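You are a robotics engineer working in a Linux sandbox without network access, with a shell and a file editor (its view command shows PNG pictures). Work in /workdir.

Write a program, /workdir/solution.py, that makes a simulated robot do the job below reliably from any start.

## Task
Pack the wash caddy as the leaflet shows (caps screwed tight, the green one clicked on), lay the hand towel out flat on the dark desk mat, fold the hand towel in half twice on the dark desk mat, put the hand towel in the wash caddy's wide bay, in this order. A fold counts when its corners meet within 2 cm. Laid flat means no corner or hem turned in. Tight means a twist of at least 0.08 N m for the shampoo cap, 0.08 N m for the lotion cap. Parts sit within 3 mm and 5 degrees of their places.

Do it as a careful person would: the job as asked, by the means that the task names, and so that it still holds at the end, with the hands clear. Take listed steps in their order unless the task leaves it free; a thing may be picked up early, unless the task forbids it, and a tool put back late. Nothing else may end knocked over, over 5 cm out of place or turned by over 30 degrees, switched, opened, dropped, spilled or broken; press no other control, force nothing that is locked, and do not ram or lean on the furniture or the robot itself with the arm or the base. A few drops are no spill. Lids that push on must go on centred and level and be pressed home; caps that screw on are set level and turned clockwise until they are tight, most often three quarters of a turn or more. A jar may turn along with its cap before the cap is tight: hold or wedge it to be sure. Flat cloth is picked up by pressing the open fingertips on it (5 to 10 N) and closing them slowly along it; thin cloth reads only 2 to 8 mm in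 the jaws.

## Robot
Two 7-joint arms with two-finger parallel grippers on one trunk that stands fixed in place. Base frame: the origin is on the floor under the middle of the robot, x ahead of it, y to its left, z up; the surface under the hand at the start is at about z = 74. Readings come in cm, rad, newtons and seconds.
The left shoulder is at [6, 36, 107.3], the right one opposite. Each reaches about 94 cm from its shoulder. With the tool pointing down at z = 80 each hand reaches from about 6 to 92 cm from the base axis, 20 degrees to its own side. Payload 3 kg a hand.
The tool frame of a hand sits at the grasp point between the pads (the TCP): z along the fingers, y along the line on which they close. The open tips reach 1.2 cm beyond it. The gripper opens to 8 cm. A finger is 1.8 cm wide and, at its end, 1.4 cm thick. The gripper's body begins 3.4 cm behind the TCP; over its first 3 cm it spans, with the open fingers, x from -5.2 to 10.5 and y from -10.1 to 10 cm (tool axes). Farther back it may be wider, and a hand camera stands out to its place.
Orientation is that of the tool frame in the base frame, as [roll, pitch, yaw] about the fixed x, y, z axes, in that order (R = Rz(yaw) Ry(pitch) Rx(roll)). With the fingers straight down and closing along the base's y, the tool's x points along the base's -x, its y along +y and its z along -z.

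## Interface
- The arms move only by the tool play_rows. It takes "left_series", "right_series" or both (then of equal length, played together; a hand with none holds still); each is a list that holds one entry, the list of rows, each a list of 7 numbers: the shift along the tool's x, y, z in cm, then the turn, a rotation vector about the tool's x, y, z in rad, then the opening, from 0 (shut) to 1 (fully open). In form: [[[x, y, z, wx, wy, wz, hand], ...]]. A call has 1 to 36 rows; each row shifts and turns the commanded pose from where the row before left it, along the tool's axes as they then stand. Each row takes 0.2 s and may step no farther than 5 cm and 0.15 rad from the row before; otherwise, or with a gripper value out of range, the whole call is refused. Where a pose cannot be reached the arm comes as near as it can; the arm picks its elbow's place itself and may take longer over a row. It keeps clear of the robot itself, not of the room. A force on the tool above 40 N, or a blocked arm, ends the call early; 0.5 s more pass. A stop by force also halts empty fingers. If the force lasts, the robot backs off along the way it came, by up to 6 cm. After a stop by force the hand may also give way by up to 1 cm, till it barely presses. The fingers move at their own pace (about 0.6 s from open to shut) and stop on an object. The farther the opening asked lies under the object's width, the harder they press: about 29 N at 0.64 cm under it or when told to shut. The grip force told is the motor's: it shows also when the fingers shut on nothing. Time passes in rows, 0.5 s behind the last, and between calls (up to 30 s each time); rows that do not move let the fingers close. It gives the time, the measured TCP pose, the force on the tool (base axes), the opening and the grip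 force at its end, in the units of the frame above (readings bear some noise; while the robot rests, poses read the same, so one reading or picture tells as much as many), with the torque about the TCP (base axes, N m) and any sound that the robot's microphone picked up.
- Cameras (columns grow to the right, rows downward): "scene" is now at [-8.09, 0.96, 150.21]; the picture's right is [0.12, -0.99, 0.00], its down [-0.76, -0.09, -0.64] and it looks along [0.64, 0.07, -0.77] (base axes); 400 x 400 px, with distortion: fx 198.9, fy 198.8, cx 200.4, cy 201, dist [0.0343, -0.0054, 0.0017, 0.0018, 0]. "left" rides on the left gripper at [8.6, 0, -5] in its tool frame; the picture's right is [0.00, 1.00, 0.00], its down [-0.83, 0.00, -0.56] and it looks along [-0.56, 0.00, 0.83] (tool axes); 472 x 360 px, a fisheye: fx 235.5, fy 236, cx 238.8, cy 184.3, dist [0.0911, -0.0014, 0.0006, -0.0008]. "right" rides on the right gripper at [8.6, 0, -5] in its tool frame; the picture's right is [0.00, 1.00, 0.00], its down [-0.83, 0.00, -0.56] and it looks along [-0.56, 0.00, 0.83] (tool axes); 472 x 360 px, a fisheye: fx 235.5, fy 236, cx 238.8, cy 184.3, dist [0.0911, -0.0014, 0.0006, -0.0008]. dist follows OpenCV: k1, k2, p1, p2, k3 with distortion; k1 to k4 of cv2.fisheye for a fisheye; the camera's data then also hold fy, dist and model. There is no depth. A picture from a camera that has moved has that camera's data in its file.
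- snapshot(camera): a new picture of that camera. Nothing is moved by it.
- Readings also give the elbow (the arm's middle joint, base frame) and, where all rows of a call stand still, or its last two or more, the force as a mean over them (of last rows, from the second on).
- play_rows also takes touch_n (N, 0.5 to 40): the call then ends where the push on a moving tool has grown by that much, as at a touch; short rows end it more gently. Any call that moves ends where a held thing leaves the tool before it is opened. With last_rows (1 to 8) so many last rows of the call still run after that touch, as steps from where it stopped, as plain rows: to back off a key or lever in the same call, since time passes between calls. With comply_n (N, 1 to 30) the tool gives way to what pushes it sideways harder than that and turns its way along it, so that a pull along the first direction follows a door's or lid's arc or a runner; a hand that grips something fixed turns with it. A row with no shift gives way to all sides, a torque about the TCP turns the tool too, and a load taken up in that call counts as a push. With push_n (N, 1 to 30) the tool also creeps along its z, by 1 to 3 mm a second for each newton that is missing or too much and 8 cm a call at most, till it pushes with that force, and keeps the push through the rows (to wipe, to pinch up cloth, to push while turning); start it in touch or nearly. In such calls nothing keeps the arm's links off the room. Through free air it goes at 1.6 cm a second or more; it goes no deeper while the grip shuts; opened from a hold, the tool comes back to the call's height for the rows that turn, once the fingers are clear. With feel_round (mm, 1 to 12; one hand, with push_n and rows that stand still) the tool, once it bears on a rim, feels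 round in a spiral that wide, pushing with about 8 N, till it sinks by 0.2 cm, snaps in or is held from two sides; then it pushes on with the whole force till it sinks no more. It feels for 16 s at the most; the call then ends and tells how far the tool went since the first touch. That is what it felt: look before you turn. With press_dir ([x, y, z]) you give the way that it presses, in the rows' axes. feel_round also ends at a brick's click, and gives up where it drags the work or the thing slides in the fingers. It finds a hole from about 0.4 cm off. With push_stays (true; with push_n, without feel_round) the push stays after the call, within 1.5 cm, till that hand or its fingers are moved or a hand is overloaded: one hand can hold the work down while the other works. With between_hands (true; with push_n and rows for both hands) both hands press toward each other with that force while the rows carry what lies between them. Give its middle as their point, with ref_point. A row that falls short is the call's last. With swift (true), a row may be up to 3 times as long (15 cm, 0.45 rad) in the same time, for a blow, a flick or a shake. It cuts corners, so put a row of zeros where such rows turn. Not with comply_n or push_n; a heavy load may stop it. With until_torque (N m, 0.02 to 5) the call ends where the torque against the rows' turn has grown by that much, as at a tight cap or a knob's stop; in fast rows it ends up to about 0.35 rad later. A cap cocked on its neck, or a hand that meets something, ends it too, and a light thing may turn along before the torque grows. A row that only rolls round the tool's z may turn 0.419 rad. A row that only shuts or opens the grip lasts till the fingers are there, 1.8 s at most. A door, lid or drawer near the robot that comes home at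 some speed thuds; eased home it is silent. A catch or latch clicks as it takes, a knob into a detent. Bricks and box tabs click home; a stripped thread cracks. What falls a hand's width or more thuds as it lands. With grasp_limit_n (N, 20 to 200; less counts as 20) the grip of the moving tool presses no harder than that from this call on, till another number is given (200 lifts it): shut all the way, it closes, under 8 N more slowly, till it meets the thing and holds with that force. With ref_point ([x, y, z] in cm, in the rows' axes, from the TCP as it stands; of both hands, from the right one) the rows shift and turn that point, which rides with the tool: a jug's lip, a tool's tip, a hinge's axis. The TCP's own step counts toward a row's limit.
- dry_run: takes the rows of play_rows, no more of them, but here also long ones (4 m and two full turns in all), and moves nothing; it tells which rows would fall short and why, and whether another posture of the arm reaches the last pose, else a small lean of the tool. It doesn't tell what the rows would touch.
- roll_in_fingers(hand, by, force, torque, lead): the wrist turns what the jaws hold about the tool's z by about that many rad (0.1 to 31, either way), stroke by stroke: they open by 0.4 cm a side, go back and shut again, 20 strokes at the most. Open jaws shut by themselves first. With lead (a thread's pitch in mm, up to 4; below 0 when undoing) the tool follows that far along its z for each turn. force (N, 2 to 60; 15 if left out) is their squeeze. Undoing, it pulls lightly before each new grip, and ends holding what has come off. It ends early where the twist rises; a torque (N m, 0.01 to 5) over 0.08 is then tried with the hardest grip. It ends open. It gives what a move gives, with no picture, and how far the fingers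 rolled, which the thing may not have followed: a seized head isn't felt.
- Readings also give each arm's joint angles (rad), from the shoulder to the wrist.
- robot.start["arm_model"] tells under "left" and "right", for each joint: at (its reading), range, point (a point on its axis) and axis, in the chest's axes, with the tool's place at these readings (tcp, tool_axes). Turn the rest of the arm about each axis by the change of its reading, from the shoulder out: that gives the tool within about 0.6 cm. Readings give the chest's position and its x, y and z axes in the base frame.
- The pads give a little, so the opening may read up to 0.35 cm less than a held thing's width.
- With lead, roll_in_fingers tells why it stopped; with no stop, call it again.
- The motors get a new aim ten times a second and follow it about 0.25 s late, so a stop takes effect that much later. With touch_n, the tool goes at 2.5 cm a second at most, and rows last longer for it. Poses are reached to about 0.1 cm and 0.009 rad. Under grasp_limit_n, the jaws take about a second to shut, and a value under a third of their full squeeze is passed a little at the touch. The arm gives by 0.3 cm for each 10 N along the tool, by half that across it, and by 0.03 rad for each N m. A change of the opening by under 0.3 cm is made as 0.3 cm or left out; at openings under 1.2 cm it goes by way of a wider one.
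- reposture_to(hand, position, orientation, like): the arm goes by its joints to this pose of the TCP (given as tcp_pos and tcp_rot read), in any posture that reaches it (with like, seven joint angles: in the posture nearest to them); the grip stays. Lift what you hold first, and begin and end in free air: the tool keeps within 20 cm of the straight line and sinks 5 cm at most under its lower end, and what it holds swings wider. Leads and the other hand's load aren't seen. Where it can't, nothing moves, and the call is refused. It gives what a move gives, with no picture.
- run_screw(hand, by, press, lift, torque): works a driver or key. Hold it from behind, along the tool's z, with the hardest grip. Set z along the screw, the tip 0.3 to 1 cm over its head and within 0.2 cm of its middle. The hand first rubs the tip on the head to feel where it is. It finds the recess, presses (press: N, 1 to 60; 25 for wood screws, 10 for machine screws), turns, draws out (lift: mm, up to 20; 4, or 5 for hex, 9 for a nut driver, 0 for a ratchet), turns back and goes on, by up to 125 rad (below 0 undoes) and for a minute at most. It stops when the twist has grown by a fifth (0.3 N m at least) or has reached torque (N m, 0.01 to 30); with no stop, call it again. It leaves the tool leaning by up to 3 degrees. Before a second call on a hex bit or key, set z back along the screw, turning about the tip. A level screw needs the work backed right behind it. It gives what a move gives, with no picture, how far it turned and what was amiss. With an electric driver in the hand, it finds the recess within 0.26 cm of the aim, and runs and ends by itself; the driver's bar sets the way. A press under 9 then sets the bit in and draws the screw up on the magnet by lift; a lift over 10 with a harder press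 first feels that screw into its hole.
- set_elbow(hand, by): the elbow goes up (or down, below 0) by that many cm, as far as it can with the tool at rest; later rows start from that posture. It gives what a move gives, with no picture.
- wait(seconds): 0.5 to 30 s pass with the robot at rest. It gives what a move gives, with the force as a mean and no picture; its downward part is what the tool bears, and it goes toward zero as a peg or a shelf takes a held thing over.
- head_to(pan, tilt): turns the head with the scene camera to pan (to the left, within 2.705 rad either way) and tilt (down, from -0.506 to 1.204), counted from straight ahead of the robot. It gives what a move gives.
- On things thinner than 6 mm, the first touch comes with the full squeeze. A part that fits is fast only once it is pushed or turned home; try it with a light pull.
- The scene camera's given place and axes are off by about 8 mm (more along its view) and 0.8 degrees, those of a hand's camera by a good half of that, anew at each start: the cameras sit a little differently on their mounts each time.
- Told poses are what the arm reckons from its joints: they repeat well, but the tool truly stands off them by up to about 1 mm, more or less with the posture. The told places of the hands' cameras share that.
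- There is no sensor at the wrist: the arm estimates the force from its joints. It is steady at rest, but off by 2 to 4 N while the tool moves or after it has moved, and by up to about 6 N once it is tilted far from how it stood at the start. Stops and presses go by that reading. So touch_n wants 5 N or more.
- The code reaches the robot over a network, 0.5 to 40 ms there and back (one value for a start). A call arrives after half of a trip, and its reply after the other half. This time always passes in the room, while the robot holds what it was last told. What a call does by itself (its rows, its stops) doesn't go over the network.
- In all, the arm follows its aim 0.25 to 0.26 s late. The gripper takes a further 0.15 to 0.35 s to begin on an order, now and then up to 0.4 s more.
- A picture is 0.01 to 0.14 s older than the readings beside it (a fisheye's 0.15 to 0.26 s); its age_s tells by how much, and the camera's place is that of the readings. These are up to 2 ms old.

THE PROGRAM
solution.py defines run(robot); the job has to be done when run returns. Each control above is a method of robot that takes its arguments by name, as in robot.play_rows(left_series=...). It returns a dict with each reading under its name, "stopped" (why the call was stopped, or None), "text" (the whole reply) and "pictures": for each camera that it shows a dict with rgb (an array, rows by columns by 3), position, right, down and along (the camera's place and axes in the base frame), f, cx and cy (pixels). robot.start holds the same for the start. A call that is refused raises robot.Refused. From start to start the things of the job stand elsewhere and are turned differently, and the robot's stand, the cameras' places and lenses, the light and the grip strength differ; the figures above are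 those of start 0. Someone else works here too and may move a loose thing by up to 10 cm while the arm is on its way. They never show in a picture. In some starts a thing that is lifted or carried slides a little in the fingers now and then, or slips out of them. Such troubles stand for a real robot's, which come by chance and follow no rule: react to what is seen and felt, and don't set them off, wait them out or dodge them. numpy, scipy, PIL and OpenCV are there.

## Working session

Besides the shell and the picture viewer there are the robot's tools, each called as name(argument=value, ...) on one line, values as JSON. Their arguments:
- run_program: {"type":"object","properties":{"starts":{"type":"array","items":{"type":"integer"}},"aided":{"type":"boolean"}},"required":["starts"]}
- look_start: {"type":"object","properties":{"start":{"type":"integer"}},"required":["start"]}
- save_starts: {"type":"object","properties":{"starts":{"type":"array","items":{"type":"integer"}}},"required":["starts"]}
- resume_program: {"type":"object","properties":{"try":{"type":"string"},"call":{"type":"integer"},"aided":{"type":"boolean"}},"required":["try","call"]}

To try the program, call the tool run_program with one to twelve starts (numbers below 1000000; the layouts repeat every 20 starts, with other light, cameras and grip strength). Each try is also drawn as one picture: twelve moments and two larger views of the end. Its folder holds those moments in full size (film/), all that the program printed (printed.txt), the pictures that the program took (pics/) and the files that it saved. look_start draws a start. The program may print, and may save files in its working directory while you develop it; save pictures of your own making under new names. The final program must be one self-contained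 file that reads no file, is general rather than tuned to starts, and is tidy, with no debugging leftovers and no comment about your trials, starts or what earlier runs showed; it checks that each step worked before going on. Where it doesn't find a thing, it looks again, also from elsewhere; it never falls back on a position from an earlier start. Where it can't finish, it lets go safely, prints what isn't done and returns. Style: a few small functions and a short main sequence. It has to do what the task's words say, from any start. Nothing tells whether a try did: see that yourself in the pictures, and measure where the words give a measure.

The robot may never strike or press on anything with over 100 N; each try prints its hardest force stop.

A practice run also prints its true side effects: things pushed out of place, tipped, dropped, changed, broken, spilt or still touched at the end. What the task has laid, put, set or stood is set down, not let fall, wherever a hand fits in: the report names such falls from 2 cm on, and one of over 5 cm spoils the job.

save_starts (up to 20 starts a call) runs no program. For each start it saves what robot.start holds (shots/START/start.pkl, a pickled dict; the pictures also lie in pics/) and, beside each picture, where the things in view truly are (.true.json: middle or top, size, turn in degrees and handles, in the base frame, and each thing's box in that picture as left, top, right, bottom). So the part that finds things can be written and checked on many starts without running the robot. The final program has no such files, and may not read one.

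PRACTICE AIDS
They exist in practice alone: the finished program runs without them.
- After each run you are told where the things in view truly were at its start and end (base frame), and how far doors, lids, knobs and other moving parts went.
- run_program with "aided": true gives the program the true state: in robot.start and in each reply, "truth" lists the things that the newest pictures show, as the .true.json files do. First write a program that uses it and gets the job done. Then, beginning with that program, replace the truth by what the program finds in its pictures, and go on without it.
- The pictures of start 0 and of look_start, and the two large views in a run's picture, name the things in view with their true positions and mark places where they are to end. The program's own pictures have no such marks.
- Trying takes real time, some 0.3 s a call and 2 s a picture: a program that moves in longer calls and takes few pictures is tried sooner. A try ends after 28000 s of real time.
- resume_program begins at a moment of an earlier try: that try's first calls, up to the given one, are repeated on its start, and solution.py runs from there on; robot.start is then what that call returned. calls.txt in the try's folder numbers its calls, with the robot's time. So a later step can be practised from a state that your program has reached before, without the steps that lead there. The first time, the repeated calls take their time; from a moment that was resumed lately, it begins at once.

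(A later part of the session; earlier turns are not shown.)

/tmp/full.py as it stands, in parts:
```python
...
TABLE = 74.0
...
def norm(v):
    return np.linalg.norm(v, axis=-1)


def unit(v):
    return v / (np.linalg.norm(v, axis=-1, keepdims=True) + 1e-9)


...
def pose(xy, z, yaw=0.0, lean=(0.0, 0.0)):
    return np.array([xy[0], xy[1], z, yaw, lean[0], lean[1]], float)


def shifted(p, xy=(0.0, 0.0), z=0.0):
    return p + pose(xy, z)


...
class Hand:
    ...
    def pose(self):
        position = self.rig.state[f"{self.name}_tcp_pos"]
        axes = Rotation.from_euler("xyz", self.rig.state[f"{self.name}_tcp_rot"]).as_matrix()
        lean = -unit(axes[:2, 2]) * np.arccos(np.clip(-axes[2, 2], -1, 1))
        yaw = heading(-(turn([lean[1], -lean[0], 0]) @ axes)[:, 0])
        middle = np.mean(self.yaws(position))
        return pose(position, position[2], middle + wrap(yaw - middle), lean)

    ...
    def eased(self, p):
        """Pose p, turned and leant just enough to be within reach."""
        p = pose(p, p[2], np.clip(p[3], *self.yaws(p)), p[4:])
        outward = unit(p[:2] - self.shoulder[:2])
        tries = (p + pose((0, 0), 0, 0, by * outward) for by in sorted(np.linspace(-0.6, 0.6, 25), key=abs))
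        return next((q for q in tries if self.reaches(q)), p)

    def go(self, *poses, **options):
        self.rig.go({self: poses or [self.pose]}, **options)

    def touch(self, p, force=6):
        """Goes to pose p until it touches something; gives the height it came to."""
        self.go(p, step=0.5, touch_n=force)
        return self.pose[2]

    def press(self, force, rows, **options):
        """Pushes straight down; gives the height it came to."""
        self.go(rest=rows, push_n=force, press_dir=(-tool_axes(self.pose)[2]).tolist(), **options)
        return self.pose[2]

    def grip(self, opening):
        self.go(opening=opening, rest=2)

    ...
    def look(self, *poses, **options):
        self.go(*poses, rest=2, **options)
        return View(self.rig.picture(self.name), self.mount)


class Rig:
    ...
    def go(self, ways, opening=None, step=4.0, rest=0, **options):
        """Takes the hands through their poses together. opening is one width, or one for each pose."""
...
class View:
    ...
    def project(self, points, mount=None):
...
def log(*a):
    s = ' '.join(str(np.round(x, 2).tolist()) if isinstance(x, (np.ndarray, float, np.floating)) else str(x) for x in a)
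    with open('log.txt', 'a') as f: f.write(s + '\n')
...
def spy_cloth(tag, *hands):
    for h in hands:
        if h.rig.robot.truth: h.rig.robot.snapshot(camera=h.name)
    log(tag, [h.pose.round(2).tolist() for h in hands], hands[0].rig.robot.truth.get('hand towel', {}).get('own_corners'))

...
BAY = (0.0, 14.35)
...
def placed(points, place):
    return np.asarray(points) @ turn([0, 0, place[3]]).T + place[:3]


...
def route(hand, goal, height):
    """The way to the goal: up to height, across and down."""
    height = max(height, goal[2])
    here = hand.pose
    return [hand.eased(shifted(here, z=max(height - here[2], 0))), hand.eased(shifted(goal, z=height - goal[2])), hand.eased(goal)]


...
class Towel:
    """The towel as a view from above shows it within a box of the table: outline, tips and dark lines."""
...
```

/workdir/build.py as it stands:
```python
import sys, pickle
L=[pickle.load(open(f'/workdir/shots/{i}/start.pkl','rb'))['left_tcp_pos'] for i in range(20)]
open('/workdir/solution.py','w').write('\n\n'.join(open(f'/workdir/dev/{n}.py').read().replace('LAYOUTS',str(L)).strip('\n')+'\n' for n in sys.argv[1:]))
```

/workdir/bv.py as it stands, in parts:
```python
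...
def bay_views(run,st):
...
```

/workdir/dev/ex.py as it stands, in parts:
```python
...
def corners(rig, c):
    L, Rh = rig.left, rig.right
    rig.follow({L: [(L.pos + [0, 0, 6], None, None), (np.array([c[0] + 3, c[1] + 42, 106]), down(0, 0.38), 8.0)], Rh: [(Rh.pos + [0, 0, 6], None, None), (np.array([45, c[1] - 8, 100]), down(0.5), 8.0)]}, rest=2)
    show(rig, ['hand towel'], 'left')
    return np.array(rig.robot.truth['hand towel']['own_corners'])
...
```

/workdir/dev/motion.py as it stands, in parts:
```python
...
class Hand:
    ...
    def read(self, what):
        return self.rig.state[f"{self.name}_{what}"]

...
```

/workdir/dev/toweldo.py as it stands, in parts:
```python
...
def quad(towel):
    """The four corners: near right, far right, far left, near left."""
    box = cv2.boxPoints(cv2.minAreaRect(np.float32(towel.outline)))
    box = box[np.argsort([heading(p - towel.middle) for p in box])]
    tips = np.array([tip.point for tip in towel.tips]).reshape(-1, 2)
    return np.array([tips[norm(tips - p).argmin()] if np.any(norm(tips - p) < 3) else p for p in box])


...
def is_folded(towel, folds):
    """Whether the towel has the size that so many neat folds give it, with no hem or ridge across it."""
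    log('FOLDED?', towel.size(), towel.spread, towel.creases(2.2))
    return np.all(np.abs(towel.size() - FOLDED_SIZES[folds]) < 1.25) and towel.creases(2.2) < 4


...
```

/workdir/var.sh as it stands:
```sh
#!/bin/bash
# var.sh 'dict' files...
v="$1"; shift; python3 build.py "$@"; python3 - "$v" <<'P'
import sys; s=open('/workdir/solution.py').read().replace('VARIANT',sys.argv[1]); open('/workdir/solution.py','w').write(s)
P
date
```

View /workdir/runs/029_start110/film.png

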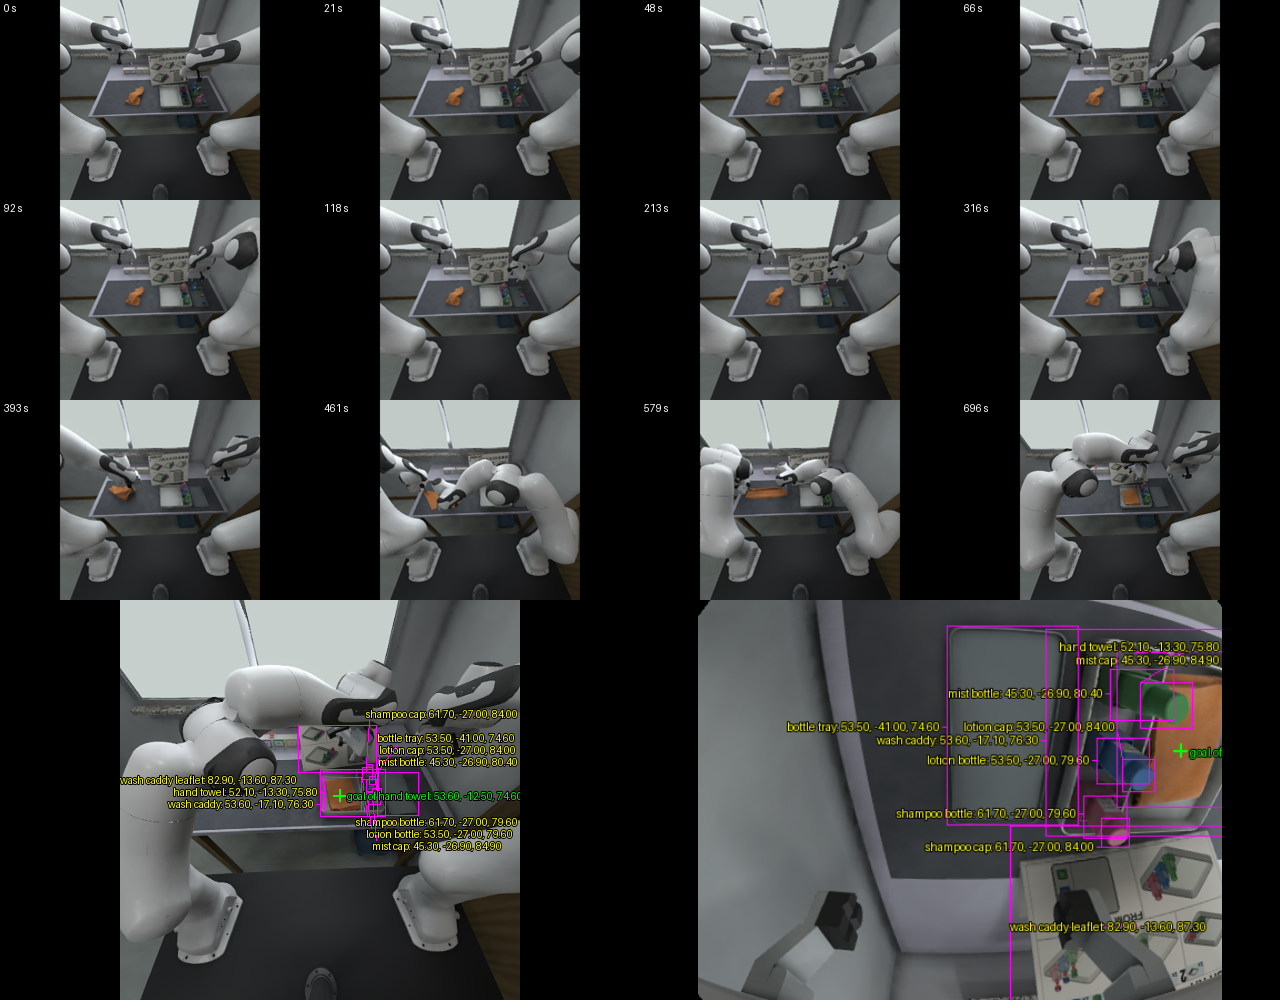

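```bash
cd /workdir; cat > zq.py <<'E'
import sys,glob,re,ast,numpy as np
for run in sys.argv[1:]:
  for d in sorted(glob.glob(f'/workdir/runs/{run}_start*'),key=lambda d:int(d.split('start')[1])):
    out=[]
    for l in open(d+'/log.txt').read().split('\n'):
        if l.startswith('TOP'):
            m=re.search(r'(\[\[[-\d., \[\]]*\]\]) ([\d.]+)$',l)
            if not m: continue
            C=np.array(ast.literal_eval(m.group(1))); last=f"{m.group(2)}:"+','.join(f'{z-74:.1f}' for z in C[:,2])
            if st: out.append(last); st=0
        if l.startswith('G1'): out.append('| '+last)
        st=1 if l.startswith('REL') else (st if 'st' in dir() else 0)
    print(d.split('start')[1],' '.join(out))
E
python3 zq.py 028 026
```

```text
80 | 0.99:0.3,1.1,0.9,0.3 0.51:2.5,0.8,0.7,1.6 0.26:1.4,2.7,0.3,0.9 0.26:2.1,3.2,0.9,1.5
81 | 0.99:0.3,0.4,1.3,0.3 0.51:2.1,0.4,1.1,1.6 0.27:1.2,2.4,0.3,0.9 | 1.0:1.0,0.3,0.3,1.2 0.51:0.6,2.0,1.8,1.3 0.26:2.2,1.4,0.9,0.3 0.25:2.7,2.2,1.6,1.1
82 | 1.0:0.3,1.5,1.4,0.3 0.52:2.5,1.3,1.2,1.7 0.26:1.3,2.4,0.3,0.8 0.26:2.0,2.9,0.9,1.4 | 1.0:0.3,1.6,1.1,0.3 0.51:2.8,0.9,0.9,2.2 0.26:0.8,0.3,2.3,1.3 0.26:0.8,0.3,2.0,1.3 0.25:1.4,0.9,2.7,2.0
83 | 1.0:0.6,0.8,0.3,0.4 0.51:0.5,1.9,2.1,0.3 0.27:2.3,2.1,0.9,0.3 0.23:2.9,2.7,1.7,0.9 | 1.0:0.3,1.0,0.3,0.3 0.51:2.7,0.6,0.3,2.0 0.26:0.9,0.3,2.3,1.2 0.26:1.5,0.9,2.8,2.1
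84 | 1.0:0.3,0.8,0.4,0.3 0.51:2.2,0.6,0.3,1.7 0.27:1.4,2.5,0.3,0.9 0.26:2.1,3.1,0.9,1.5
86 | 1.0:1.4,0.3,0.3,0.4 0.51:1.3,2.3,1.9,0.4 0.26:0.3,1.0,1.5,2.4 0.25:1.0,1.8,2.3,3.1
87 | 1.0:0.3,0.9,1.1,0.3 0.51:1.5,0.6,0.9,1.9 0.28:1.6,2.6,0.3,1.0 0.25:2.2,3.1,0.9,1.6
88 | 1.0:0.3,1.1,1.1,0.5 0.51:2.3,1.1,0.4,1.5 0.27:1.5,2.7,0.3,0.9 0.26:2.1,3.1,0.9,1.5
89 | 1.0:0.3,0.4,1.1,0.3 0.52:2.1,0.4,0.7,1.9 0.27:1.4,2.7,0.3,0.9 0.26:2.0,3.2,0.9,1.5
93 | 1.0:1.4,0.3,0.3,0.7 0.51:1.2,2.2,1.7,0.4 0.26:2.1,1.3,0.8,0.3 0.26:2.6,1.9,1.4,0.9 | 1.0:0.3,1.2,1.2,0.3 0.51:1.6,1.1,0.6,1.8 0.27:1.7,2.3,0.3,0.9 0.26:1.7,2.3,0.3,1.0 0.26:2.3,2.9,1.0,1.6
98 | 1.0:0.3,0.3,1.0,0.3 0.51:2.3,0.3,0.6,1.7 0.27:1.3,3.1,0.3,0.9 0.26:1.9,3.5,0.9,1.6
99 | 1.0:0.3,0.6,1.3,0.3 0.51:2.2,0.5,1.1,1.7 0.27:1.3,2.7,0.3,0.9 0.25:2.0,3.1,0.9,1.5 | 1.0:0.3,1.1,1.4,0.3 0.52:2.5,0.8,1.2,1.8 0.26:1.4,2.7,0.3,0.9 0.25:2.0,3.2,0.9,1.5 | 1.0:1.0,0.3,0.3,0.6 0.51:0.7,2.3,2.3,0.6 0.27:2.5,1.2,0.8,0.3 0.25:2.9,1.9,1.4,0.9
40 | 1.0:0.3,1.0,0.9,0.3 0.51:2.5,0.8,0.8,1.5 0.26:1.4,2.8,0.3,0.9 0.25:2.2,3.2,0.9,1.6
41 | 1.0:1.4,0.7,0.4,1.0 0.54:1.3,1.1,1.8,1.0 0.26:1.8,1.5,0.9,0.4 0.27:1.8,2.1,1.5,1.3
43 | 1.0:0.3,0.3,0.3,0.6 0.52:0.3,1.7,2.7,0.6 0.25:2.4,1.6,1.0,0.4 0.24:1.3,1.4,0.9,0.8
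45 | 1.0:0.3,1.3,1.1,0.3 0.51:1.9,1.2,0.5,1.8 0.27:1.3,2.0,0.3,0.9 0.26:2.1,2.8,0.9,1.5
46 | 1.0:0.3,0.6,1.7,0.3 0.52:2.5,0.4,1.6,1.9 0.26:1.3,2.7,0.3,0.9 0.26:1.9,3.1,0.9,1.4
49 | 1.0:0.3,0.4,1.4,0.6 0.52:2.1,0.3,1.2,1.7 0.26:1.2,2.7,0.3,0.7 0.25:1.9,3.2,0.9,1.4
50 | 1.0:0.3,0.7,1.0,0.3 0.52:2.3,0.6,1.0,2.1 0.27:1.4,2.7,0.3,1.1 0.26:2.1,3.2,0.9,1.8
51 | 1.0:0.3,0.5,1.1,0.3 0.52:2.2,0.5,1.1,1.6 0.26:1.4,2.9,0.3,0.9 0.26:2.0,3.4,0.9,1.5
52 | 1.0:0.3,0.6,1.3,0.3 0.51:2.1,0.4,0.8,1.5 0.26:1.5,3.0,0.3,0.9 0.26:2.2,3.3,1.0,1.8
53 | 1.0:0.3,0.6,1.2,0.3 0.52:2.3,0.5,1.1,1.6 0.26:1.4,2.7,0.3,0.9 0.26:2.0,3.3,1.1,1.5
57 | 1.0:0.3,0.5,1.0,0.3 0.52:2.1,0.5,1.0,1.5 0.26:1.4,2.8,0.3,0.8 0.25:2.0,3.3,0.9,1.5
59 | 1.0:1.1,0.4,0.3,0.3 0.52:0.7,1.8,1.7,0.3 0.25:2.4,1.5,0.9,0.3 0.24:2.8,2.2,1.6,0.9
```

```bash
cd /workdir; cat > /tmp/t.py <<'E'
import sys; sys.path.insert(0,'/workdir')
from bv import *
ims=[]
for st in (80,84,89,98):
    v,bay,C,cl=bay_views('028',st)[-1]
    for w in cl:
        p=w.project(C.mean(0)); im=cv2.getRectSubPix(np.uint8(np.clip(w.rgb[...,::-1]*200/np.percentile(w.rgb[...,0],95),0,255)),(140,110),tuple(map(float,p)))
        im=cv2.resize(im,None,fx=3,fy=3,interpolation=cv2.INTER_CUBIC)
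        for c in C: q=(w.project(c)-p+[70,55])*3; cv2.circle(im,tuple(map(int,q)),2,(0,255,0),-1)
        ims.append(im)
cv2.imwrite('/workdir/v/a.png',np.vstack([np.hstack(ims[0::2]),np.hstack(ims[1::2])]))
E
python3 /tmp/t.py
```

```text
(no output)
```

View /workdir/v/a.png

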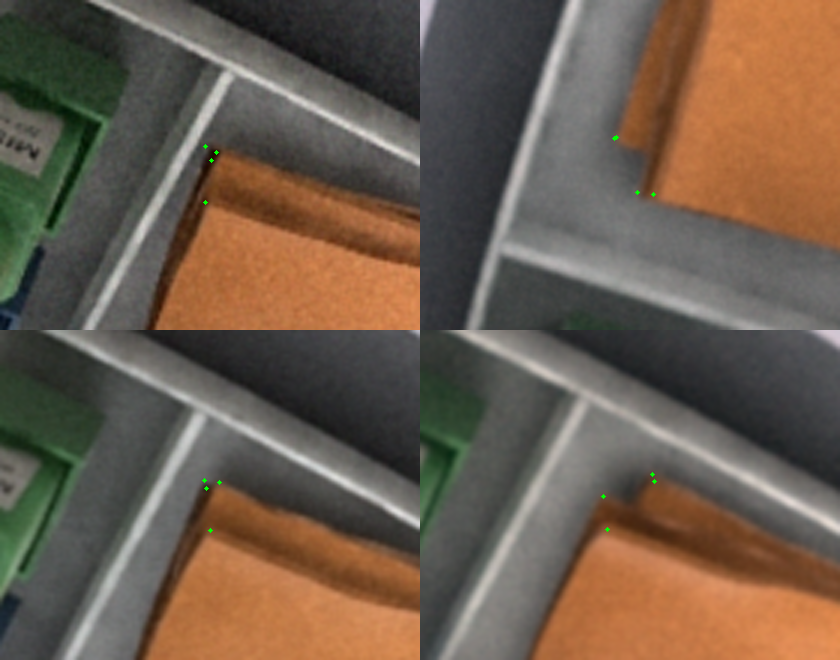

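```bash
cd /workdir; cat > dev/xp.py <<'E'
_run, _see, _put = run, see_towel, put_in_bay
V = {}
def pat(hand, point, z, force, lean=0.2, opening=0.0):
    over = hand.eased(pose(point, z + 6, -np.pi / 2, (0, lean)))
    hand.go(*route(hand, over, 0), opening=opening)
    hand.touch(shifted(over, z=-7), 6)
    hand.press(force, 5)
    log('PATZ', hand.pose[2])
    hand.go(shifted(hand.pose, z=5), step=2, rest=3)
    spy_cloth(f'PAT {force}', hand)
def corner_in(corners, i, d):
    return corners[i] + d * (unit(corners[(i + 1) % 4] - corners[i]) + unit(corners[i - 1] - corners[i]))
def see_towel(rig, desk, height=TABLE + 0.3):
    towel = _see(rig, desk, height)
    if height > TABLE + 1 and is_folded(towel, 2) and V['mat']:
        c = quad(towel)
        for d, force in V['seq']:
            with suppress(Trouble): pat(rig.left, corner_in(c, 1, d), TABLE + 3, force)
        rig.left.grip(8)
        towel = _see(rig, desk, height)
    return towel
def put_in_bay(rig, desk, kit, towel):
    ok = _put(rig, desk, kit, towel)
    bay = placed([*BAY, 0], kit['caddy'])[:2]
    view = rig.left.look(opening=8)
    c = quad(Towel(view, bay - 18, bay + 18, TABLE + 2))
    for d, force in V['seq']:
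        with suppress(Trouble): pat(rig.left, corner_in(c, 0, d), TABLE + 3.6, force)
    rig.left.go(rig.left.eased(shifted(rig.left.pose, z=12)), opening=8, rest=20)
    spy_cloth('PAT end', rig.left)
    return True
def bay_looks(hand, bay): pass
def run(robot):
    g = np.random.default_rng(int(robot.start['pictures']['scene']['rgb'].sum()))
    V['mat'] = g.random() < 0.6
    V['seq'] = [[(1.2, 8), (1.2, 25), (3, 25)], [(3, 8), (2, 15), (1.0, 15)]][g.integers(2)]
    log('V', V)
    _run(robot)
E
./var.sh "{}" base dbg kitsee kitdo towelsee toweldo mt xp; python3 -c "import solution"
```

```text
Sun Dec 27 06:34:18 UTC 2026
```

run_program(starts=[40,46,49,51,53,57], aided=true)

```text
start 40: the program ran to its end; ended at 368 s after 166 calls; force stops 0; side effects: none; picture: runs/030_start40/film.png
truly, at the start (base frame, cm): shampoo bottle middle [45.0, -27.8, 79.4], turned -90.0 degrees; lotion bottle middle [62.0, -27.8, 79.4], turned -90.0 degrees; mist bottle middle [53.5, -27.8, 80.2], turned -90.0 degrees; shampoo cap middle [53.5, -34.5, 75.4], turned -90.0 degrees; lotion cap middle [45.0, -34.5, 75.4], turned -90.0 degrees; mist cap middle [62.0, -34.5, 76.2], turned -90.0 degrees; hand towel middle [54.9, 31.5, 76.6], its own corners [[47.3, 41.1, 74.3], [59.6, 38.6, 74.3], [69.5, 27.6, 74.6], [53.3, 38.6, 76.8]], 23% lying open; dark desk mat top [58.5, 9.0, 74.0], turned -90.0 degrees; wash caddy's wide bay top [53.5, -2.4, 74.6], turned -90.0 degrees; bottle tray middle [53.5, -31.0, 74.6], turned -90.0 degrees; wash caddy middle [53.5, -7.0, 76.3], turned -90.0 degrees; wash caddy leaflet middle [81.2, -4.0, 87.3], turned -86.0 degrees
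truly, at the end (base frame, cm): shampoo bottle middle [45.0, -27.8, 79.4], turned -90.0 degrees; lotion bottle middle [62.0, -27.8, 79.4], turned -90.0 degrees; mist bottle middle [53.5, -27.8, 80.2], turned -90.0 degrees; shampoo cap middle [53.5, -34.5, 75.4], turned -90.0 degrees; lotion cap middle [45.0, -34.5, 75.4], turned -90.0 degrees; mist cap middle [62.0, -34.5, 76.2], turned -90.0 degrees; hand towel middle [52.6, -2.0, 75.9], its own corners [[43.6, -9.7, 76.0], [43.3, -9.1, 77.1], [43.9, -9.4, 74.9], [43.7, -8.9, 75.5]], 26% lying open; dark desk mat top [58.5, 9.0, 74.0], turned -90.0 degrees; wash caddy's wide bay top [53.5, -2.4, 74.6], turned -90.0 degrees; wash caddy middle [53.5, -7.0, 76.3], turned -90.0 degrees; bottle tray middle [53.5, -31.0, 74.6], turned -90.0 degrees; wash caddy leaflet middle [81.2, -4.0, 87.3], turned -86.0 degrees
truly, parts that move: socket bar switch turns from -6 (shut) to 6 (open) degrees: -6 at the start, -6 to -6 on the way, -6 at the end

start 46: the program ran to its end; ended at 386 s after 167 calls; force stops 0; side effects: none; picture: runs/030_start46/film.png
truly, at the start (base frame, cm): shampoo bottle middle [35.0, -47.8, 79.4], turned -90.0 degrees; lotion bottle middle [52.0, -47.8, 79.4], turned -90.0 degrees; mist bottle middle [43.5, -47.8, 80.2], turned -90.0 degrees; shampoo cap middle [43.5, -54.5, 75.4], turned -90.0 degrees; lotion cap middle [35.0, -54.5, 75.4], turned -90.0 degrees; mist cap middle [52.0, -54.5, 76.2], turned -90.0 degrees; hand towel middle [44.9, 11.5, 76.6], its own corners [[37.3, 21.1, 74.3], [49.6, 18.6, 74.3], [59.5, 7.6, 74.6], [43.3, 18.6, 76.8]], 23% lying open; dark desk mat top [48.5, -11.0, 74.0], turned -90.0 degrees; wash caddy's wide bay top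 [43.5, -22.4, 74.6], turned -90.0 degrees; socket bar switch middle [83.9, 14.8, 82.1], turned to -6.0 degrees (shut -6.0, open 6.0); wash caddy leaflet middle [71.5, -25.4, 87.3], turned -92.0 degrees; bottle tray middle [43.5, -51.0, 74.6], turned -90.0 degrees; wash caddy middle [43.5, -27.0, 76.3], turned -90.0 degrees
truly, at the end (base frame, cm): shampoo bottle middle [35.0, -47.8, 79.4], turned -90.0 degrees; lotion bottle middle [52.0, -47.8, 79.4], turned -90.0 degrees; mist bottle middle [43.5, -47.8, 80.2], turned -90.0 degrees; shampoo cap middle [43.5, -54.5, 75.4], turned -90.0 degrees; lotion cap middle [35.0, -54.5, 75.4], turned -90.0 degrees; mist cap middle [52.0, -54.5, 76.2], turned -90.0 degrees; hand towel middle [42.5, -22.5, 75.9], its own corners [[32.8, -29.4, 76.8], [33.2, -29.5, 75.9], [33.8, -30.5, 75.5], [33.8, -30.0, 74.9]], 26% lying open; dark desk mat top [48.5, -11.0, 74.0], turned -90.0 degrees; wash caddy's wide bay top [43.5, -22.4, 74.6], turned -90.0 degrees; wash caddy middle [43.5, -27.0, 76.3], turned -90.0 degrees; bottle tray middle [43.5, -51.0, 74.6], turned -90.0 degrees; wash caddy leaflet middle [71.5, -25.4, 87.3], turned -92.0 degrees
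truly, parts that move: socket bar switch turns from -6 (shut) to 6 (open) degrees: -6 at the start, -6 to -6 on the way, -6 at the end

start 49: the program ran to its end; ended at 336 s after 150 calls; force stops 0; side effects: none; picture: runs/030_start49/film.png
truly, at the start (base frame, cm): shampoo bottle middle [35.0, -32.8, 79.4], turned -90.0 degrees; lotion bottle middle [52.0, -32.8, 79.4], turned -90.0 degrees; mist bottle middle [43.5, -32.8, 80.2], turned -90.0 degrees; shampoo cap middle [43.5, -39.5, 75.4], turned -90.0 degrees; lotion cap middle [35.0, -39.5, 75.4], turned -90.0 degrees; mist cap middle [52.0, -39.5, 76.2], turned -90.0 degrees; hand towel middle [44.9, 26.5, 76.6], its own corners [[37.3, 36.1, 74.3], [49.6, 33.6, 74.3], [59.5, 22.6, 74.6], [43.3, 33.6, 76.8]], 23% lying open; dark desk mat top [48.5, 4.0, 74.0], turned -90.0 degrees; wash caddy's wide bay top [43.5, -7.4, 74.6], turned -90.0 degrees; wash caddy middle [43.5, -12.0, 76.3], turned -90.0 degrees; wash caddy leaflet middle [70.5, -13.0, 87.3], turned -90.0 degrees; bottle tray middle [43.5, -36.0, 74.6], turned -90.0 degrees; socket bar switch middle [83.9, 29.8, 82.1], turned to -6.0 degrees (shut -6.0, open 6.0)
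truly, at the end (base frame, cm): shampoo bottle middle [35.0, -32.8, 79.4], turned -90.0 degrees; lotion bottle middle [52.0, -32.8, 79.4], turned -90.0 degrees; mist bottle middle [43.5, -32.8, 80.2], turned -90.0 degrees; shampoo cap middle [43.5, -39.5, 75.4], turned -90.0 degrees; lotion cap middle [35.0, -39.5, 75.4], turned -90.0 degrees; mist cap middle [52.0, -39.5, 76.2], turned -90.0 degrees; hand towel middle [42.1, -7.7, 75.9], its own corners [[33.4, -15.4, 76.0], [33.5, -14.9, 77.2], [33.6, -16.2, 74.9], [33.8, -15.2, 75.5]], 26% lying open; dark desk mat top [48.5, 4.0, 74.0], turned -90.0 degrees; wash caddy's wide bay top [43.5, -7.4, 74.6], turned -90.0 degrees; wash caddy middle [43.5, -12.0, 76.3], turned -90.0 degrees; bottle tray middle [43.5, -36.0, 74.6], turned -90.0 degrees; wash caddy leaflet middle [70.5, -13.0, 87.3], turned -90.0 degrees
truly, parts that move: socket bar switch turns from -6 (shut) to 6 (open) degrees: -6 at the start, -6 to -6 on the way, -6 at the end

start 51: the program ran to its end; ended at 436 s after 185 calls; force stops 0; side effects: none; picture: runs/030_start51/film.png
truly, at the start (base frame, cm): shampoo bottle middle [40.0, -37.8, 79.4], turned -90.0 degrees; lotion bottle middle [57.0, -37.8, 79.4], turned -90.0 degrees; mist bottle middle [48.5, -37.8, 80.2], turned -90.0 degrees; shampoo cap middle [48.5, -44.5, 75.4], turned -90.0 degrees; lotion cap middle [40.0, -44.5, 75.4], turned -90.0 degrees; mist cap middle [57.0, -44.5, 76.2], turned -90.0 degrees; hand towel middle [49.9, 21.5, 76.6], its own corners [[42.3, 31.1, 74.3], [54.6, 28.6, 74.3], [64.5, 17.6, 74.6], [48.3, 28.6, 76.8]], 23% lying open; dark desk mat top [53.5, -1.0, 74.0], turned -90.0 degrees; wash caddy's wide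 bay top [48.5, -12.4, 74.6], turned -90.0 degrees; bottle tray middle [48.5, -41.0, 74.6], turned -90.0 degrees; wash caddy middle [48.5, -17.0, 76.3], turned -90.0 degrees; wash caddy leaflet middle [77.7, -14.3, 87.3], turned -93.0 degrees; socket bar switch middle [88.9, 24.8, 82.1], turned to -6.0 degrees (shut -6.0, open 6.0)
truly, at the end (base frame, cm): shampoo bottle middle [40.0, -37.8, 79.4], turned -90.0 degrees; lotion bottle middle [57.0, -37.8, 79.4], turned -90.0 degrees; mist bottle middle [48.5, -37.8, 80.2], turned -90.0 degrees; shampoo cap middle [48.5, -44.5, 75.4], turned -90.0 degrees; lotion cap middle [40.0, -44.5, 75.4], turned -90.0 degrees; mist cap middle [57.0, -44.5, 76.2], turned -90.0 degrees; hand towel middle [47.8, -12.7, 75.9], its own corners [[38.8, -20.8, 76.6], [38.6, -20.0, 76.1], [39.2, -20.1, 75.5], [38.8, -20.2, 74.9]], 26% lying open; dark desk mat top [53.5, -1.0, 74.0], turned -90.0 degrees; wash caddy's wide bay top [48.5, -12.4, 74.6], turned -90.0 degrees; wash caddy middle [48.5, -17.0, 76.3], turned -90.0 degrees; bottle tray middle [48.5, -41.0, 74.6], turned -90.0 degrees; wash caddy leaflet middle [77.7, -14.3, 87.3], turned -93.0 degrees
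truly, parts that move: socket bar switch turns from -6 (shut) to 6 (open) degrees: -6 at the start, -6 to -6 on the way, -6 at the end

start 53: the program ran to its end; ended at 457 s after 199 calls; force stops 0; side effects: none; picture: runs/030_start53/film.png
truly, at the start (base frame, cm): shampoo bottle middle [35.0, -37.8, 79.4], turned -90.0 degrees; lotion bottle middle [52.0, -37.8, 79.4], turned -90.0 degrees; mist bottle middle [43.5, -37.8, 80.2], turned -90.0 degrees; shampoo cap middle [43.5, -44.5, 75.4], turned -90.0 degrees; lotion cap middle [35.0, -44.5, 75.4], turned -90.0 degrees; mist cap middle [52.0, -44.5, 76.2], turned -90.0 degrees; hand towel middle [44.9, 21.5, 76.6], its own corners [[37.3, 31.1, 74.3], [49.6, 28.6, 74.3], [59.5, 17.6, 74.6], [43.3, 28.6, 76.8]], 23% lying open; dark desk mat top [48.5, -1.0, 74.0], turned -90.0 degrees; wash caddy's wide bay top [43.5, -12.4, 74.6], turned -90.0 degrees; bottle tray middle [43.5, -41.0, 74.6], turned -90.0 degrees; wash caddy middle [43.5, -17.0, 76.3], turned -90.0 degrees; wash caddy leaflet middle [71.8, -15.1, 87.3], turned -84.0 degrees; socket bar switch middle [83.9, 24.8, 82.1], turned to -6.0 degrees (shut -6.0, open 6.0)
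truly, at the end (base frame, cm): shampoo bottle middle [35.0, -37.8, 79.4], turned -90.0 degrees; lotion bottle middle [52.0, -37.8, 79.4], turned -90.0 degrees; mist bottle middle [43.5, -37.8, 80.2], turned -90.0 degrees; shampoo cap middle [43.5, -44.5, 75.4], turned -90.0 degrees; lotion cap middle [35.0, -44.5, 75.4], turned -90.0 degrees; mist cap middle [52.0, -44.5, 76.2], turned -90.0 degrees; hand towel middle [43.0, -12.0, 75.8], its own corners [[34.5, -19.5, 76.6], [33.3, -18.8, 75.9], [33.8, -19.4, 75.5], [34.1, -19.3, 74.9]], 26% lying open; dark desk mat top [48.5, -1.0, 74.0], turned -90.0 degrees; wash caddy's wide bay top [43.5, -12.4, 74.6], turned -90.0 degrees; wash caddy middle [43.5, -17.0, 76.3], turned -90.0 degrees; bottle tray middle [43.5, -41.0, 74.6], turned -90.0 degrees; wash caddy leaflet middle [71.8, -15.1, 87.3], turned -84.0 degrees
truly, parts that move: socket bar switch turns from -6 (shut) to 6 (open) degrees: -6 at the start, -6 to -6 on the way, -6 at the end
trying again: the pinch missed the lowest layer

start 57: the program ran to its end; ended at 340 s after 150 calls; force stops 2, the hardest at 40 N; side effects: none; picture: runs/030_start57/film.png
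truly, at the start (base frame, cm): shampoo bottle middle [45.0, -37.8, 79.4], turned -90.0 degrees; lotion bottle middle [62.0, -37.8, 79.4], turned -90.0 degrees; mist bottle middle [53.5, -37.8, 80.2], turned -90.0 degrees; shampoo cap middle [53.5, -44.5, 75.4], turned -90.0 degrees; lotion cap middle [45.0, -44.5, 75.4], turned -90.0 degrees; mist cap middle [62.0, -44.5, 76.2], turned -90.0 degrees; hand towel middle [54.9, 21.5, 76.6], its own corners [[47.3, 31.1, 74.3], [59.6, 28.6, 74.3], [69.5, 17.6, 74.6], [53.3, 28.6, 76.8]], 23% lying open; dark desk mat top [58.5, -1.0, 74.0], turned -90.0 degrees; wash caddy's wide bay top [53.5, -12.4, 74.6], turned -90.0 degrees; wash caddy middle [53.5, -17.0, 76.3], turned -90.0 degrees; wash caddy leaflet middle [80.3, -14.6, 87.3], turned -91.0 degrees; bottle tray middle [53.5, -41.0, 74.6], turned -90.0 degrees
truly, at the end (base frame, cm): shampoo bottle middle [45.0, -37.8, 79.4], turned -90.0 degrees; lotion bottle middle [62.0, -37.8, 79.4], turned -90.0 degrees; mist bottle middle [53.5, -37.8, 80.2], turned -90.0 degrees; shampoo cap middle [53.5, -44.5, 75.4], turned -90.0 degrees; lotion cap middle [45.0, -44.5, 75.4], turned -90.0 degrees; mist cap middle [62.0, -44.5, 76.2], turned -90.0 degrees; hand towel middle [52.5, -12.9, 75.8], its own corners [[43.3, -20.5, 76.0], [43.7, -20.2, 77.1], [43.7, -20.7, 75.0], [44.0, -20.7, 75.5]], 25% lying open; dark desk mat top [58.5, -1.0, 74.0], turned -90.0 degrees; wash caddy's wide bay top [53.5, -12.4, 74.6], turned -90.0 degrees; wash caddy middle [53.5, -17.0, 76.3], turned -90.0 degrees; bottle tray middle [53.5, -41.0, 74.6], turned -90.0 degrees; wash caddy leaflet middle [80.3, -14.6, 87.3], turned -91.0 degrees
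truly, parts that move: socket bar switch turns from -6 (shut) to 6 (open) degrees: -6 at the start, -6 to -6 on the way, -6 at the end
```

```bash
cd /workdir; cat > pq.py <<'E'
import sys,glob,re,ast,numpy as np
def M(C): return max(np.linalg.norm(a[:2]-b[:2]) for a in C for b in C)
def M3(C): return max(np.linalg.norm(a-b) for a in C for b in C)
for run in sys.argv[1:]:
  for d in sorted(glob.glob(f'/workdir/runs/{run}_start*'),key=lambda d:int(d.split('start')[1])):
    out=[]; st=0
    for l in open(d+'/log.txt').read().split('\n'):
        if l.startswith('V '): out.append(l)
        if l.startswith('MOVE '): out.append(l[5])
        if l.startswith('PATZ'): out.append('z'+l[5:])
        if l.startswith(('TOP','PAT ')):
            m=re.findall(r'(\[\[[-\d., \[\]]*\]\])',l)
            if not m: continue
            C=np.array(ast.literal_eval(m[-1]))
            if C.shape!=(4,3): continue
            last='\n   '+l.split('[')[0][:8]+' '+','.join(f'{z-74:.1f}' for z in C[:,2])+f' M{M(C):.1f}/{M3(C):.1f}'
            if st or l[0]=='P': out.append(last); st=0
        if l.startswith('G1'): out.append(last)
        if l.startswith('REL'): st=1
    print(d.split('start')[1],' '.join(out))
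E
python3 pq.py 030; python3 se.py 030
```

```text
40 R(-0.4,-0.4)L( 0.0,-1.0) | [0.74](-0.3,-0.4)( 1.0, 0.0)( 0.8, 0.2) M1.4 | [1.92](-0.5,-0.1)( 0.2,-0.2)(-0.5,-0.5) M0.8
46 R(-0.3,-0.6)L( 0.2,-1.5) | [0.7]( 0.1,-0.5)( 0.4,-0.4)( 0.1,-0.6) M0.6 | [2.14]( 0.4, 0.0)(-0.6,-0.6)(-0.8,-0.9) M1.5
49 R(-0.2,-0.1)L(-0.0,-1.0) | [0.66](-0.1,-0.2)( 0.6,-0.5)( 0.4,-0.2) M0.8 | [1.73](-0.9, 0.2)(-0.7,-0.2)(-1.3, 0.1) M1.3
51 R(-0.5,-0.2)L( 0.3,-1.2) | [0.71](-0.3,-0.2)( 0.1,-0.6)( 0.0,-0.5) M0.6 | [2.04]( 0.0, 0.3)(-0.2,-0.3)( 0.3, 0.1) M0.6
53 R(-0.2,-0.4)L(-0.1,-1.0) | [0.75]( 0.3,-0.5)( 0.8,-0.5)( 0.6,-0.0) M0.9 | [1.76]( 0.1,-0.3)(-0.5,-0.7)( 0.1, 0.6) M1.4
57 R(-0.4,-0.2)L( 0.2,-0.9) | [0.65](-0.3,-0.2)( 0.7,-0.8)( 0.6,-0.3) M1.2 | [1.73](-0.1, 0.3)(-0.3,-0.4)(-0.7, 0.1) M0.7
1 6 mean (-0.3,-0.3, 0.1,-1.1) sd ( 0.1, 0.2, 0.1, 0.2)
2 6 mean (-0.1,-0.3, 0.6,-0.5, 0.4,-0.2) sd ( 0.2, 0.1, 0.3, 0.2, 0.3, 0.3)
3 6 mean (-0.2, 0.1,-0.3,-0.4,-0.5,-0.1) sd ( 0.4, 0.2, 0.3, 0.2, 0.5, 0.5)
ch 6 mean (-0.1, 0.4,-0.9, 0.1,-0.9, 0.2) sd ( 0.4, 0.1, 0.3, 0.3, 0.7, 0.5)Traceback (most recent call last):
  File "/workdir/pq.py", line 14, in <module>
    C=np.array(ast.literal_eval(m[-1]))
               ~~~~~~~~~~~~~~~~^^^^^^^
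    return _convert(node_or_string)
    return _convert_signed_num(node)
    return _convert_num(node)
    _raise_malformed_node(node)
    ~~~~~~~~~~~~~~~~~~~~~^^^^^^
    raise ValueError(msg + f': {node!r}')
ValueError: malformed node or string on line 1: <ast.Subscript object at 0x7f4e55df4f90>
```

```bash
cd /workdir; sed -i "s|m=re.findall(.*|m=re.findall(r'(\\\\[\\\\[[-\\\\d., ]*\\\\](?:, \\\\[[-\\\\d., ]*\\\\]){3}\\\\])',l)|" pq.py; python3 pq.py 030
```

```text
40 V {'mat': True, 'seq': [(3, 8), (2, 15), (1.0, 15)]} h d h h f 
   TOP 5 1. 0.3,0.8,1.4,0.3 M50.1/50.1 
   TOP 6 0. 2.3,0.6,1.1,1.7 M41.5/41.5 f 
   TOP 7 0. 1.4,2.6,0.3,0.9 M1.4/2.4 z76.61 
   PAT 8  1.3,2.5,0.3,0.9 M1.4/2.3 z76.42 
   PAT 15  1.3,2.5,0.3,0.9 M1.4/2.3 z76.33 
   PAT 15  1.3,2.4,0.3,0.9 M1.6/2.3 b 
   TOP 9 0. 2.0,3.2,0.9,1.5 M0.8/2.4 z77.25 
   PAT 8  2.0,3.2,0.9,1.5 M0.8/2.4 z77.02 
   PAT 15  2.0,3.1,0.9,1.5 M0.8/2.3 z76.95 
   PAT 15  2.0,3.1,0.9,1.5 M0.8/2.3 
   PAT end  2.0,3.1,0.9,1.5 M0.8/2.3
46 V {'mat': True, 'seq': [(1.2, 8), (1.2, 25), (3, 25)]} h d h h f 
   TOP 5 1. 1.1,0.3,0.3,0.9 M50.0/50.0 
   TOP 6 0. 0.6,2.2,2.1,0.8 M42.0/42.0 f 
   TOP 7 0. 2.4,1.3,0.8,0.3 M0.6/2.2 z76.43 
   PAT 8  2.3,1.3,0.8,0.3 M0.8/2.2 z76.22 
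   PAT 25  2.2,1.3,0.8,0.3 M0.9/2.1 z76.36 
   PAT 25  2.2,1.3,0.8,0.3 M0.9/2.1 b 
   TOP 9 0. 2.8,1.9,1.5,0.9 M1.5/2.2 z77.09 
   PAT 8  2.7,1.9,1.5,0.9 M1.5/2.2 z76.86 
   PAT 25  2.7,1.9,1.5,0.9 M1.5/2.2 z76.94 
   PAT 25  2.8,1.9,1.5,0.9 M1.5/2.2 
   PAT end  2.8,1.9,1.5,0.9 M1.5/2.2
49 V {'mat': False, 'seq': [(1.2, 8), (1.2, 25), (3, 25)]} h d h h f 
   TOP 5 1. 0.3,0.5,1.2,0.3 M50.2/50.2 
   TOP 6 0. 2.2,0.4,1.1,1.7 M41.6/41.6 f 
   TOP 7 0. 1.4,2.7,0.3,0.9 M0.8/2.4 b 
   TOP 8 0. 2.0,3.3,0.9,1.5 M1.3/2.7 z77.07 
   PAT 8  2.0,3.1,0.9,1.5 M1.2/2.5 z76.89 
   PAT 25  2.0,3.1,0.9,1.5 M1.2/2.5 z76.93 
   PAT 25  2.0,3.2,0.9,1.5 M1.3/2.6 
   PAT end  2.0,3.2,0.9,1.5 M1.3/2.6
51 V {'mat': True, 'seq': [(1.2, 8), (1.2, 25), (3, 25)]} h d h h h f 
   TOP 6 1. 1.5,0.3,0.3,0.8 M50.0/50.0 
   TOP 7 0. 1.2,2.0,1.8,0.8 M41.8/41.8 f 
   TOP 8 0. 2.1,1.5,0.9,0.3 M0.6/1.9 z76.4 
   PAT 8  2.0,1.4,0.9,0.3 M0.6/1.8 z76.2 
   PAT 25  2.0,1.4,0.8,0.3 M0.7/1.8 z76.31 
   PAT 25  2.0,1.4,0.8,0.3 M0.8/1.8 b 
   TOP 10 0 2.7,2.1,1.5,0.9 M0.6/1.8 z76.96 
   PAT 8  2.6,2.1,1.5,0.9 M0.7/1.7 z76.8 
   PAT 25  2.6,2.1,1.5,0.9 M0.8/1.8 z76.92 
   PAT 25  2.6,2.1,1.5,0.9 M0.8/1.8 
   PAT end  2.6,2.1,1.5,0.9 M0.8/1.8
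53 V {'mat': False, 'seq': [(3, 8), (2, 15), (1.0, 15)]} h d h h h h f 
   TOP 7 1. 0.9,0.3,0.3,0.8 M49.8/49.8 
   TOP 8 0. 0.7,2.2,2.2,0.7 M41.9/41.9 f 
   TOP 9 0. 2.2,1.3,0.8,0.3 M0.9/2.0 b 
   TOP 10 0 2.1,1.3,0.8,0.3 M1.5/2.3 b 
   TOP 11 0 2.8,1.9,1.5,0.9 M1.4/2.0 z77.2 
   PAT 8  2.7,1.9,1.5,0.9 M1.5/1.9 z77.03 
   PAT 15  2.7,1.9,1.5,0.9 M1.4/1.9 z76.99 
   PAT 15  2.6,1.9,1.5,0.9 M1.4/1.8 
   PAT end  2.6,1.9,1.5,0.9 M1.4/1.8
57 V {'mat': False, 'seq': [(3, 8), (2, 15), (1.0, 15)]} h d h h f 
   TOP 5 1. 0.3,1.1,1.2,0.3 M50.1/50.1 
   TOP 6 0. 2.2,0.9,1.1,1.7 M41.7/41.7 f 
   TOP 7 0. 1.4,2.6,0.3,0.8 M1.2/2.4 b 
   TOP 8 0. 2.0,3.2,1.0,1.5 M0.7/2.3 z77.22 
   PAT 8  2.0,3.2,1.0,1.5 M0.7/2.3 z77.07 
   PAT 15  2.1,3.1,1.0,1.5 M0.7/2.2 z76.99 
   PAT 15  2.0,3.1,1.0,1.5 M0.7/2.2 
   PAT end  2.0,3.1,1.0,1.5 M0.7/2.2
```

```bash
cd /workdir; grep -n "DESK\|MOVE fold" runs/030_start49/log.txt; awk '/REL1/{p=1} p{print substr($0,1,260); n++} n>28{exit}' runs/030_start49/log.txt; sed -n 95,112p runs/030_start49/calls.txt | cut -c1-120
```

```text
16:DESK Desk(near=np.float64(25.647341262992402), left=np.float64(63.02161109778048), caddy=array([43.5,  2.5])) [0.276, -0.008, 0.037, -0.0, 0.005, -0.002, 0.003, -0.002]
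111:MOVE fold
139:MOVE fold
REL1 [[55.72, 15.84, 77.06, 1.58, -0.0, -0.0], [54.12, 54.48, 77.06, -1.55, -0.0, 0.2]] [[54.0, 55.4, 75.7], [57.6, 56.5, 74.5], [59.1, 15.0, 75.2], [55.6, 14.7, 76.0]]
  #96 t=224.0 r=643   l:p[54.11, 54.48, 77.07] F[1.4, -1.0, -1.0] g4.98 q[2.1, -0.6, -2.5, 2.2, -0.4, 0.5, -1.8] r:p[55.73, 15.84, 77.05] F[-2.7, -0.6, -0.6] g4.98 q[0.5, 1.0, 0.4, 1.4, -0.5, 0.8, -0.5]
  #97 t=225.1 r=646   l:p[54.11, 54.52, 81.99] F[1.8, -1.5, -1.2] g4.98 q[2.0, -0.5, -2.4, 2.3, -0.3, 0.6, -1.8] r:p[55.67, 15.88, 82.08] F[-0.2, 0.0, -0.6] g4.98 q[0.5, 0.9, 0.4, 1.5, -0.4, 0.9, -0.5]
  #98 t=230.2 r=652   r:p[42.02, -41.5, 100.12] F[-0.6, 0.6, 0.2] g4.98 q[-0.3, -0.5, 0.1, 2.7, 0.1, 0.9, -0.2]
  #99 t=233.9 r=656   l:p[50.67, 35.15, 106.05] F[0.0, -0.2, -0.1] g7.98 q[2.2, 0.1, -2.2, 2.1, 0.1, 1.5, -0.0]
  #100 snap left
  #101 t=238.1 r=663 reposture_to {'position': [62.98, 34.92, 110.0], 'orientation': [3.14, 0.0, 3.14], 'like': [-0.02, 0.3, 0.0, 1.8, 0.0, 1.1, 0.0]} l:p[62.98, 34.93, 110.03] F[-0.1, -0.3, -1.2] g7.98 q[0.4, 0.1, -0.4, 1.9, 0.0, 1.2, 0.0]
LEAF [70.5, -13.0, 87.3] [43.5, -12.0, 76.3]
TOP 6 0.51 [([45.7, 13.8], 1), ([59.3, 14.3], 1), ([58.2, 56.3], 1), ([44.2, 56.7], 1)] [[57.6, 55.5, 76.2], [57.6, 56.5, 74.4], [59.2, 15.0, 75.1], [59.0, 14.9, 75.7]] 0.52
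FOLDED? [14.34, 42.88] 0.51 0.0
MOVE fold
ENDS [53.36, 56.34] [54.97, 14.25] [[45.69, 13.8], [59.28, 14.33], [58.15, 56.34], [44.19, 56.65]]
  #102 t=241.3 r=667   l:p[53.4, 54.89, 80.29] F[0.9, -1.7, 0.3] g5.98 q[0.0, 0.5, -0.4, 2.3, 0.6, 0.6, -0.8]
  #103 t=244.0 r=671  {'touch_n': 5} l:p[53.48, 55.05, 75.8] F[0.5, -0.1, 2.2] g5.98 q[-0.0, 0.6, -0.3, 2.2, 0.7, 0.5, -0.9] stopped in row 11 (left hand): the force on the tool changed by as much as was asked; the commanded pose now lies on the row's line, as
  #104 t=245.3 r=675  {'push_n': 7, 'press_dir': [0.0, 0.13, 0.99]} l:p[53.49, 55.05, 75.76] F[-1.7, -2.1, 9.0] g5.95 q[-0.0, 0.6, -0.3, 2.2, 0.7, 0.5, -0.9]
  #105 t=248.8 r=687  {'push_n': 7, 'press_dir': [0.0, 0.13, 0.99]} l:p[53.61, 52.09, 75.71] F[0.5, 1.7, 6.7] g0.74 q[-0.0, 0.5, -0.3, 2.3, 0.7, 0.5, -0.9]
  #106 t=249.9 r=693   l:p[53.56, 52.01, 76.91] F[0.9, -0.2, 0.0] g0.66 q[-0.0, 0.5, -0.3, 2.3, 0.7, 0.5, -0.9]
PINCH [0.66]
  #107 snap left
G2 [[53.56, 52.01, 76.91, 0.04, -0.02, 0.2]] [[57.4, 52.2, 79.3], [56.9, 53.2, 75.7], [59.2, 15.3, 75.1], [59.0, 15.2, 75.7]]
  #108 t=256.7 r=724   l:p[55.05, 17.56, 79.01] F[0.8, 0.3, 0.2] g0.62 q[1.3, 0.8, -0.8, 2.1, 0.1, 0.8, 0.5]
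  #109 snap left
REL2 [[55.05, 17.56, 79.01, 0.03, 0.02, -0.55]] [[59.4, 16.0, 79.4], [58.5, 19.3, 78.8], [59.2, 15.3, 75.1], [59.0, 15.1, 75.7]]
  #110 t=258.6 r=733   l:p[55.04, 17.48, 79.05] F[0.6, -0.1, -0.8] g7.02 q[1.3, 0.8, -0.8, 2.1, 0.1, 0.8, 0.5]
  #111 t=259.7 r=737   l:p[55.11, 15.57, 84.01] F[1.6, 0.5, -0.6] g7.02 q[1.4, 0.7, -0.9, 2.1, 0.1, 0.9, 0.5]
  #112 t=262.4 r=740   l:p[50.77, 35.07, 105.93] F[0.4, -0.8, -0.6] g8.0 q[1.3, -0.2, -1.3, 2.1, -0.1, 1.5, 0.1]
  #113 snap left
  #114 t=265.2 r=746 reposture_to {'position': [62.98, 34.82, 110.0], 'orientation': [3.14, 0.0, 3.14], 'like': [-0.02, 0.3, 0.0, 1.8, 0.0, 1.1, 0.0]} l:p[62.99, 34.82, 110.05] F[0.8, -0.7, 0.6] g8.0 q[0.2, 0.0, -0.2, 1.9, 0.0, 1.2, 0.0]
LEAF [70.5, -13.0, 87.3] [43.5, -12.0, 76.3]
95 222.1 s snapshot
96 224.0 s play_rows
97 225.1 s play_rows
98 230.2 s play_rows
99 233.9 s play_rows
100 233.9 s snapshot
101 238.1 s reposture_to
102 241.3 s play_rows
103 244.0 s play_rows
104 245.3 s play_rows
105 248.8 s play_rows
106 249.9 s play_rows
107 249.9 s snapshot
108 256.7 s play_rows
109 256.7 s snapshot
110 258.6 s play_rows
111 259.7 s play_rows
112 262.4 s play_rows
```

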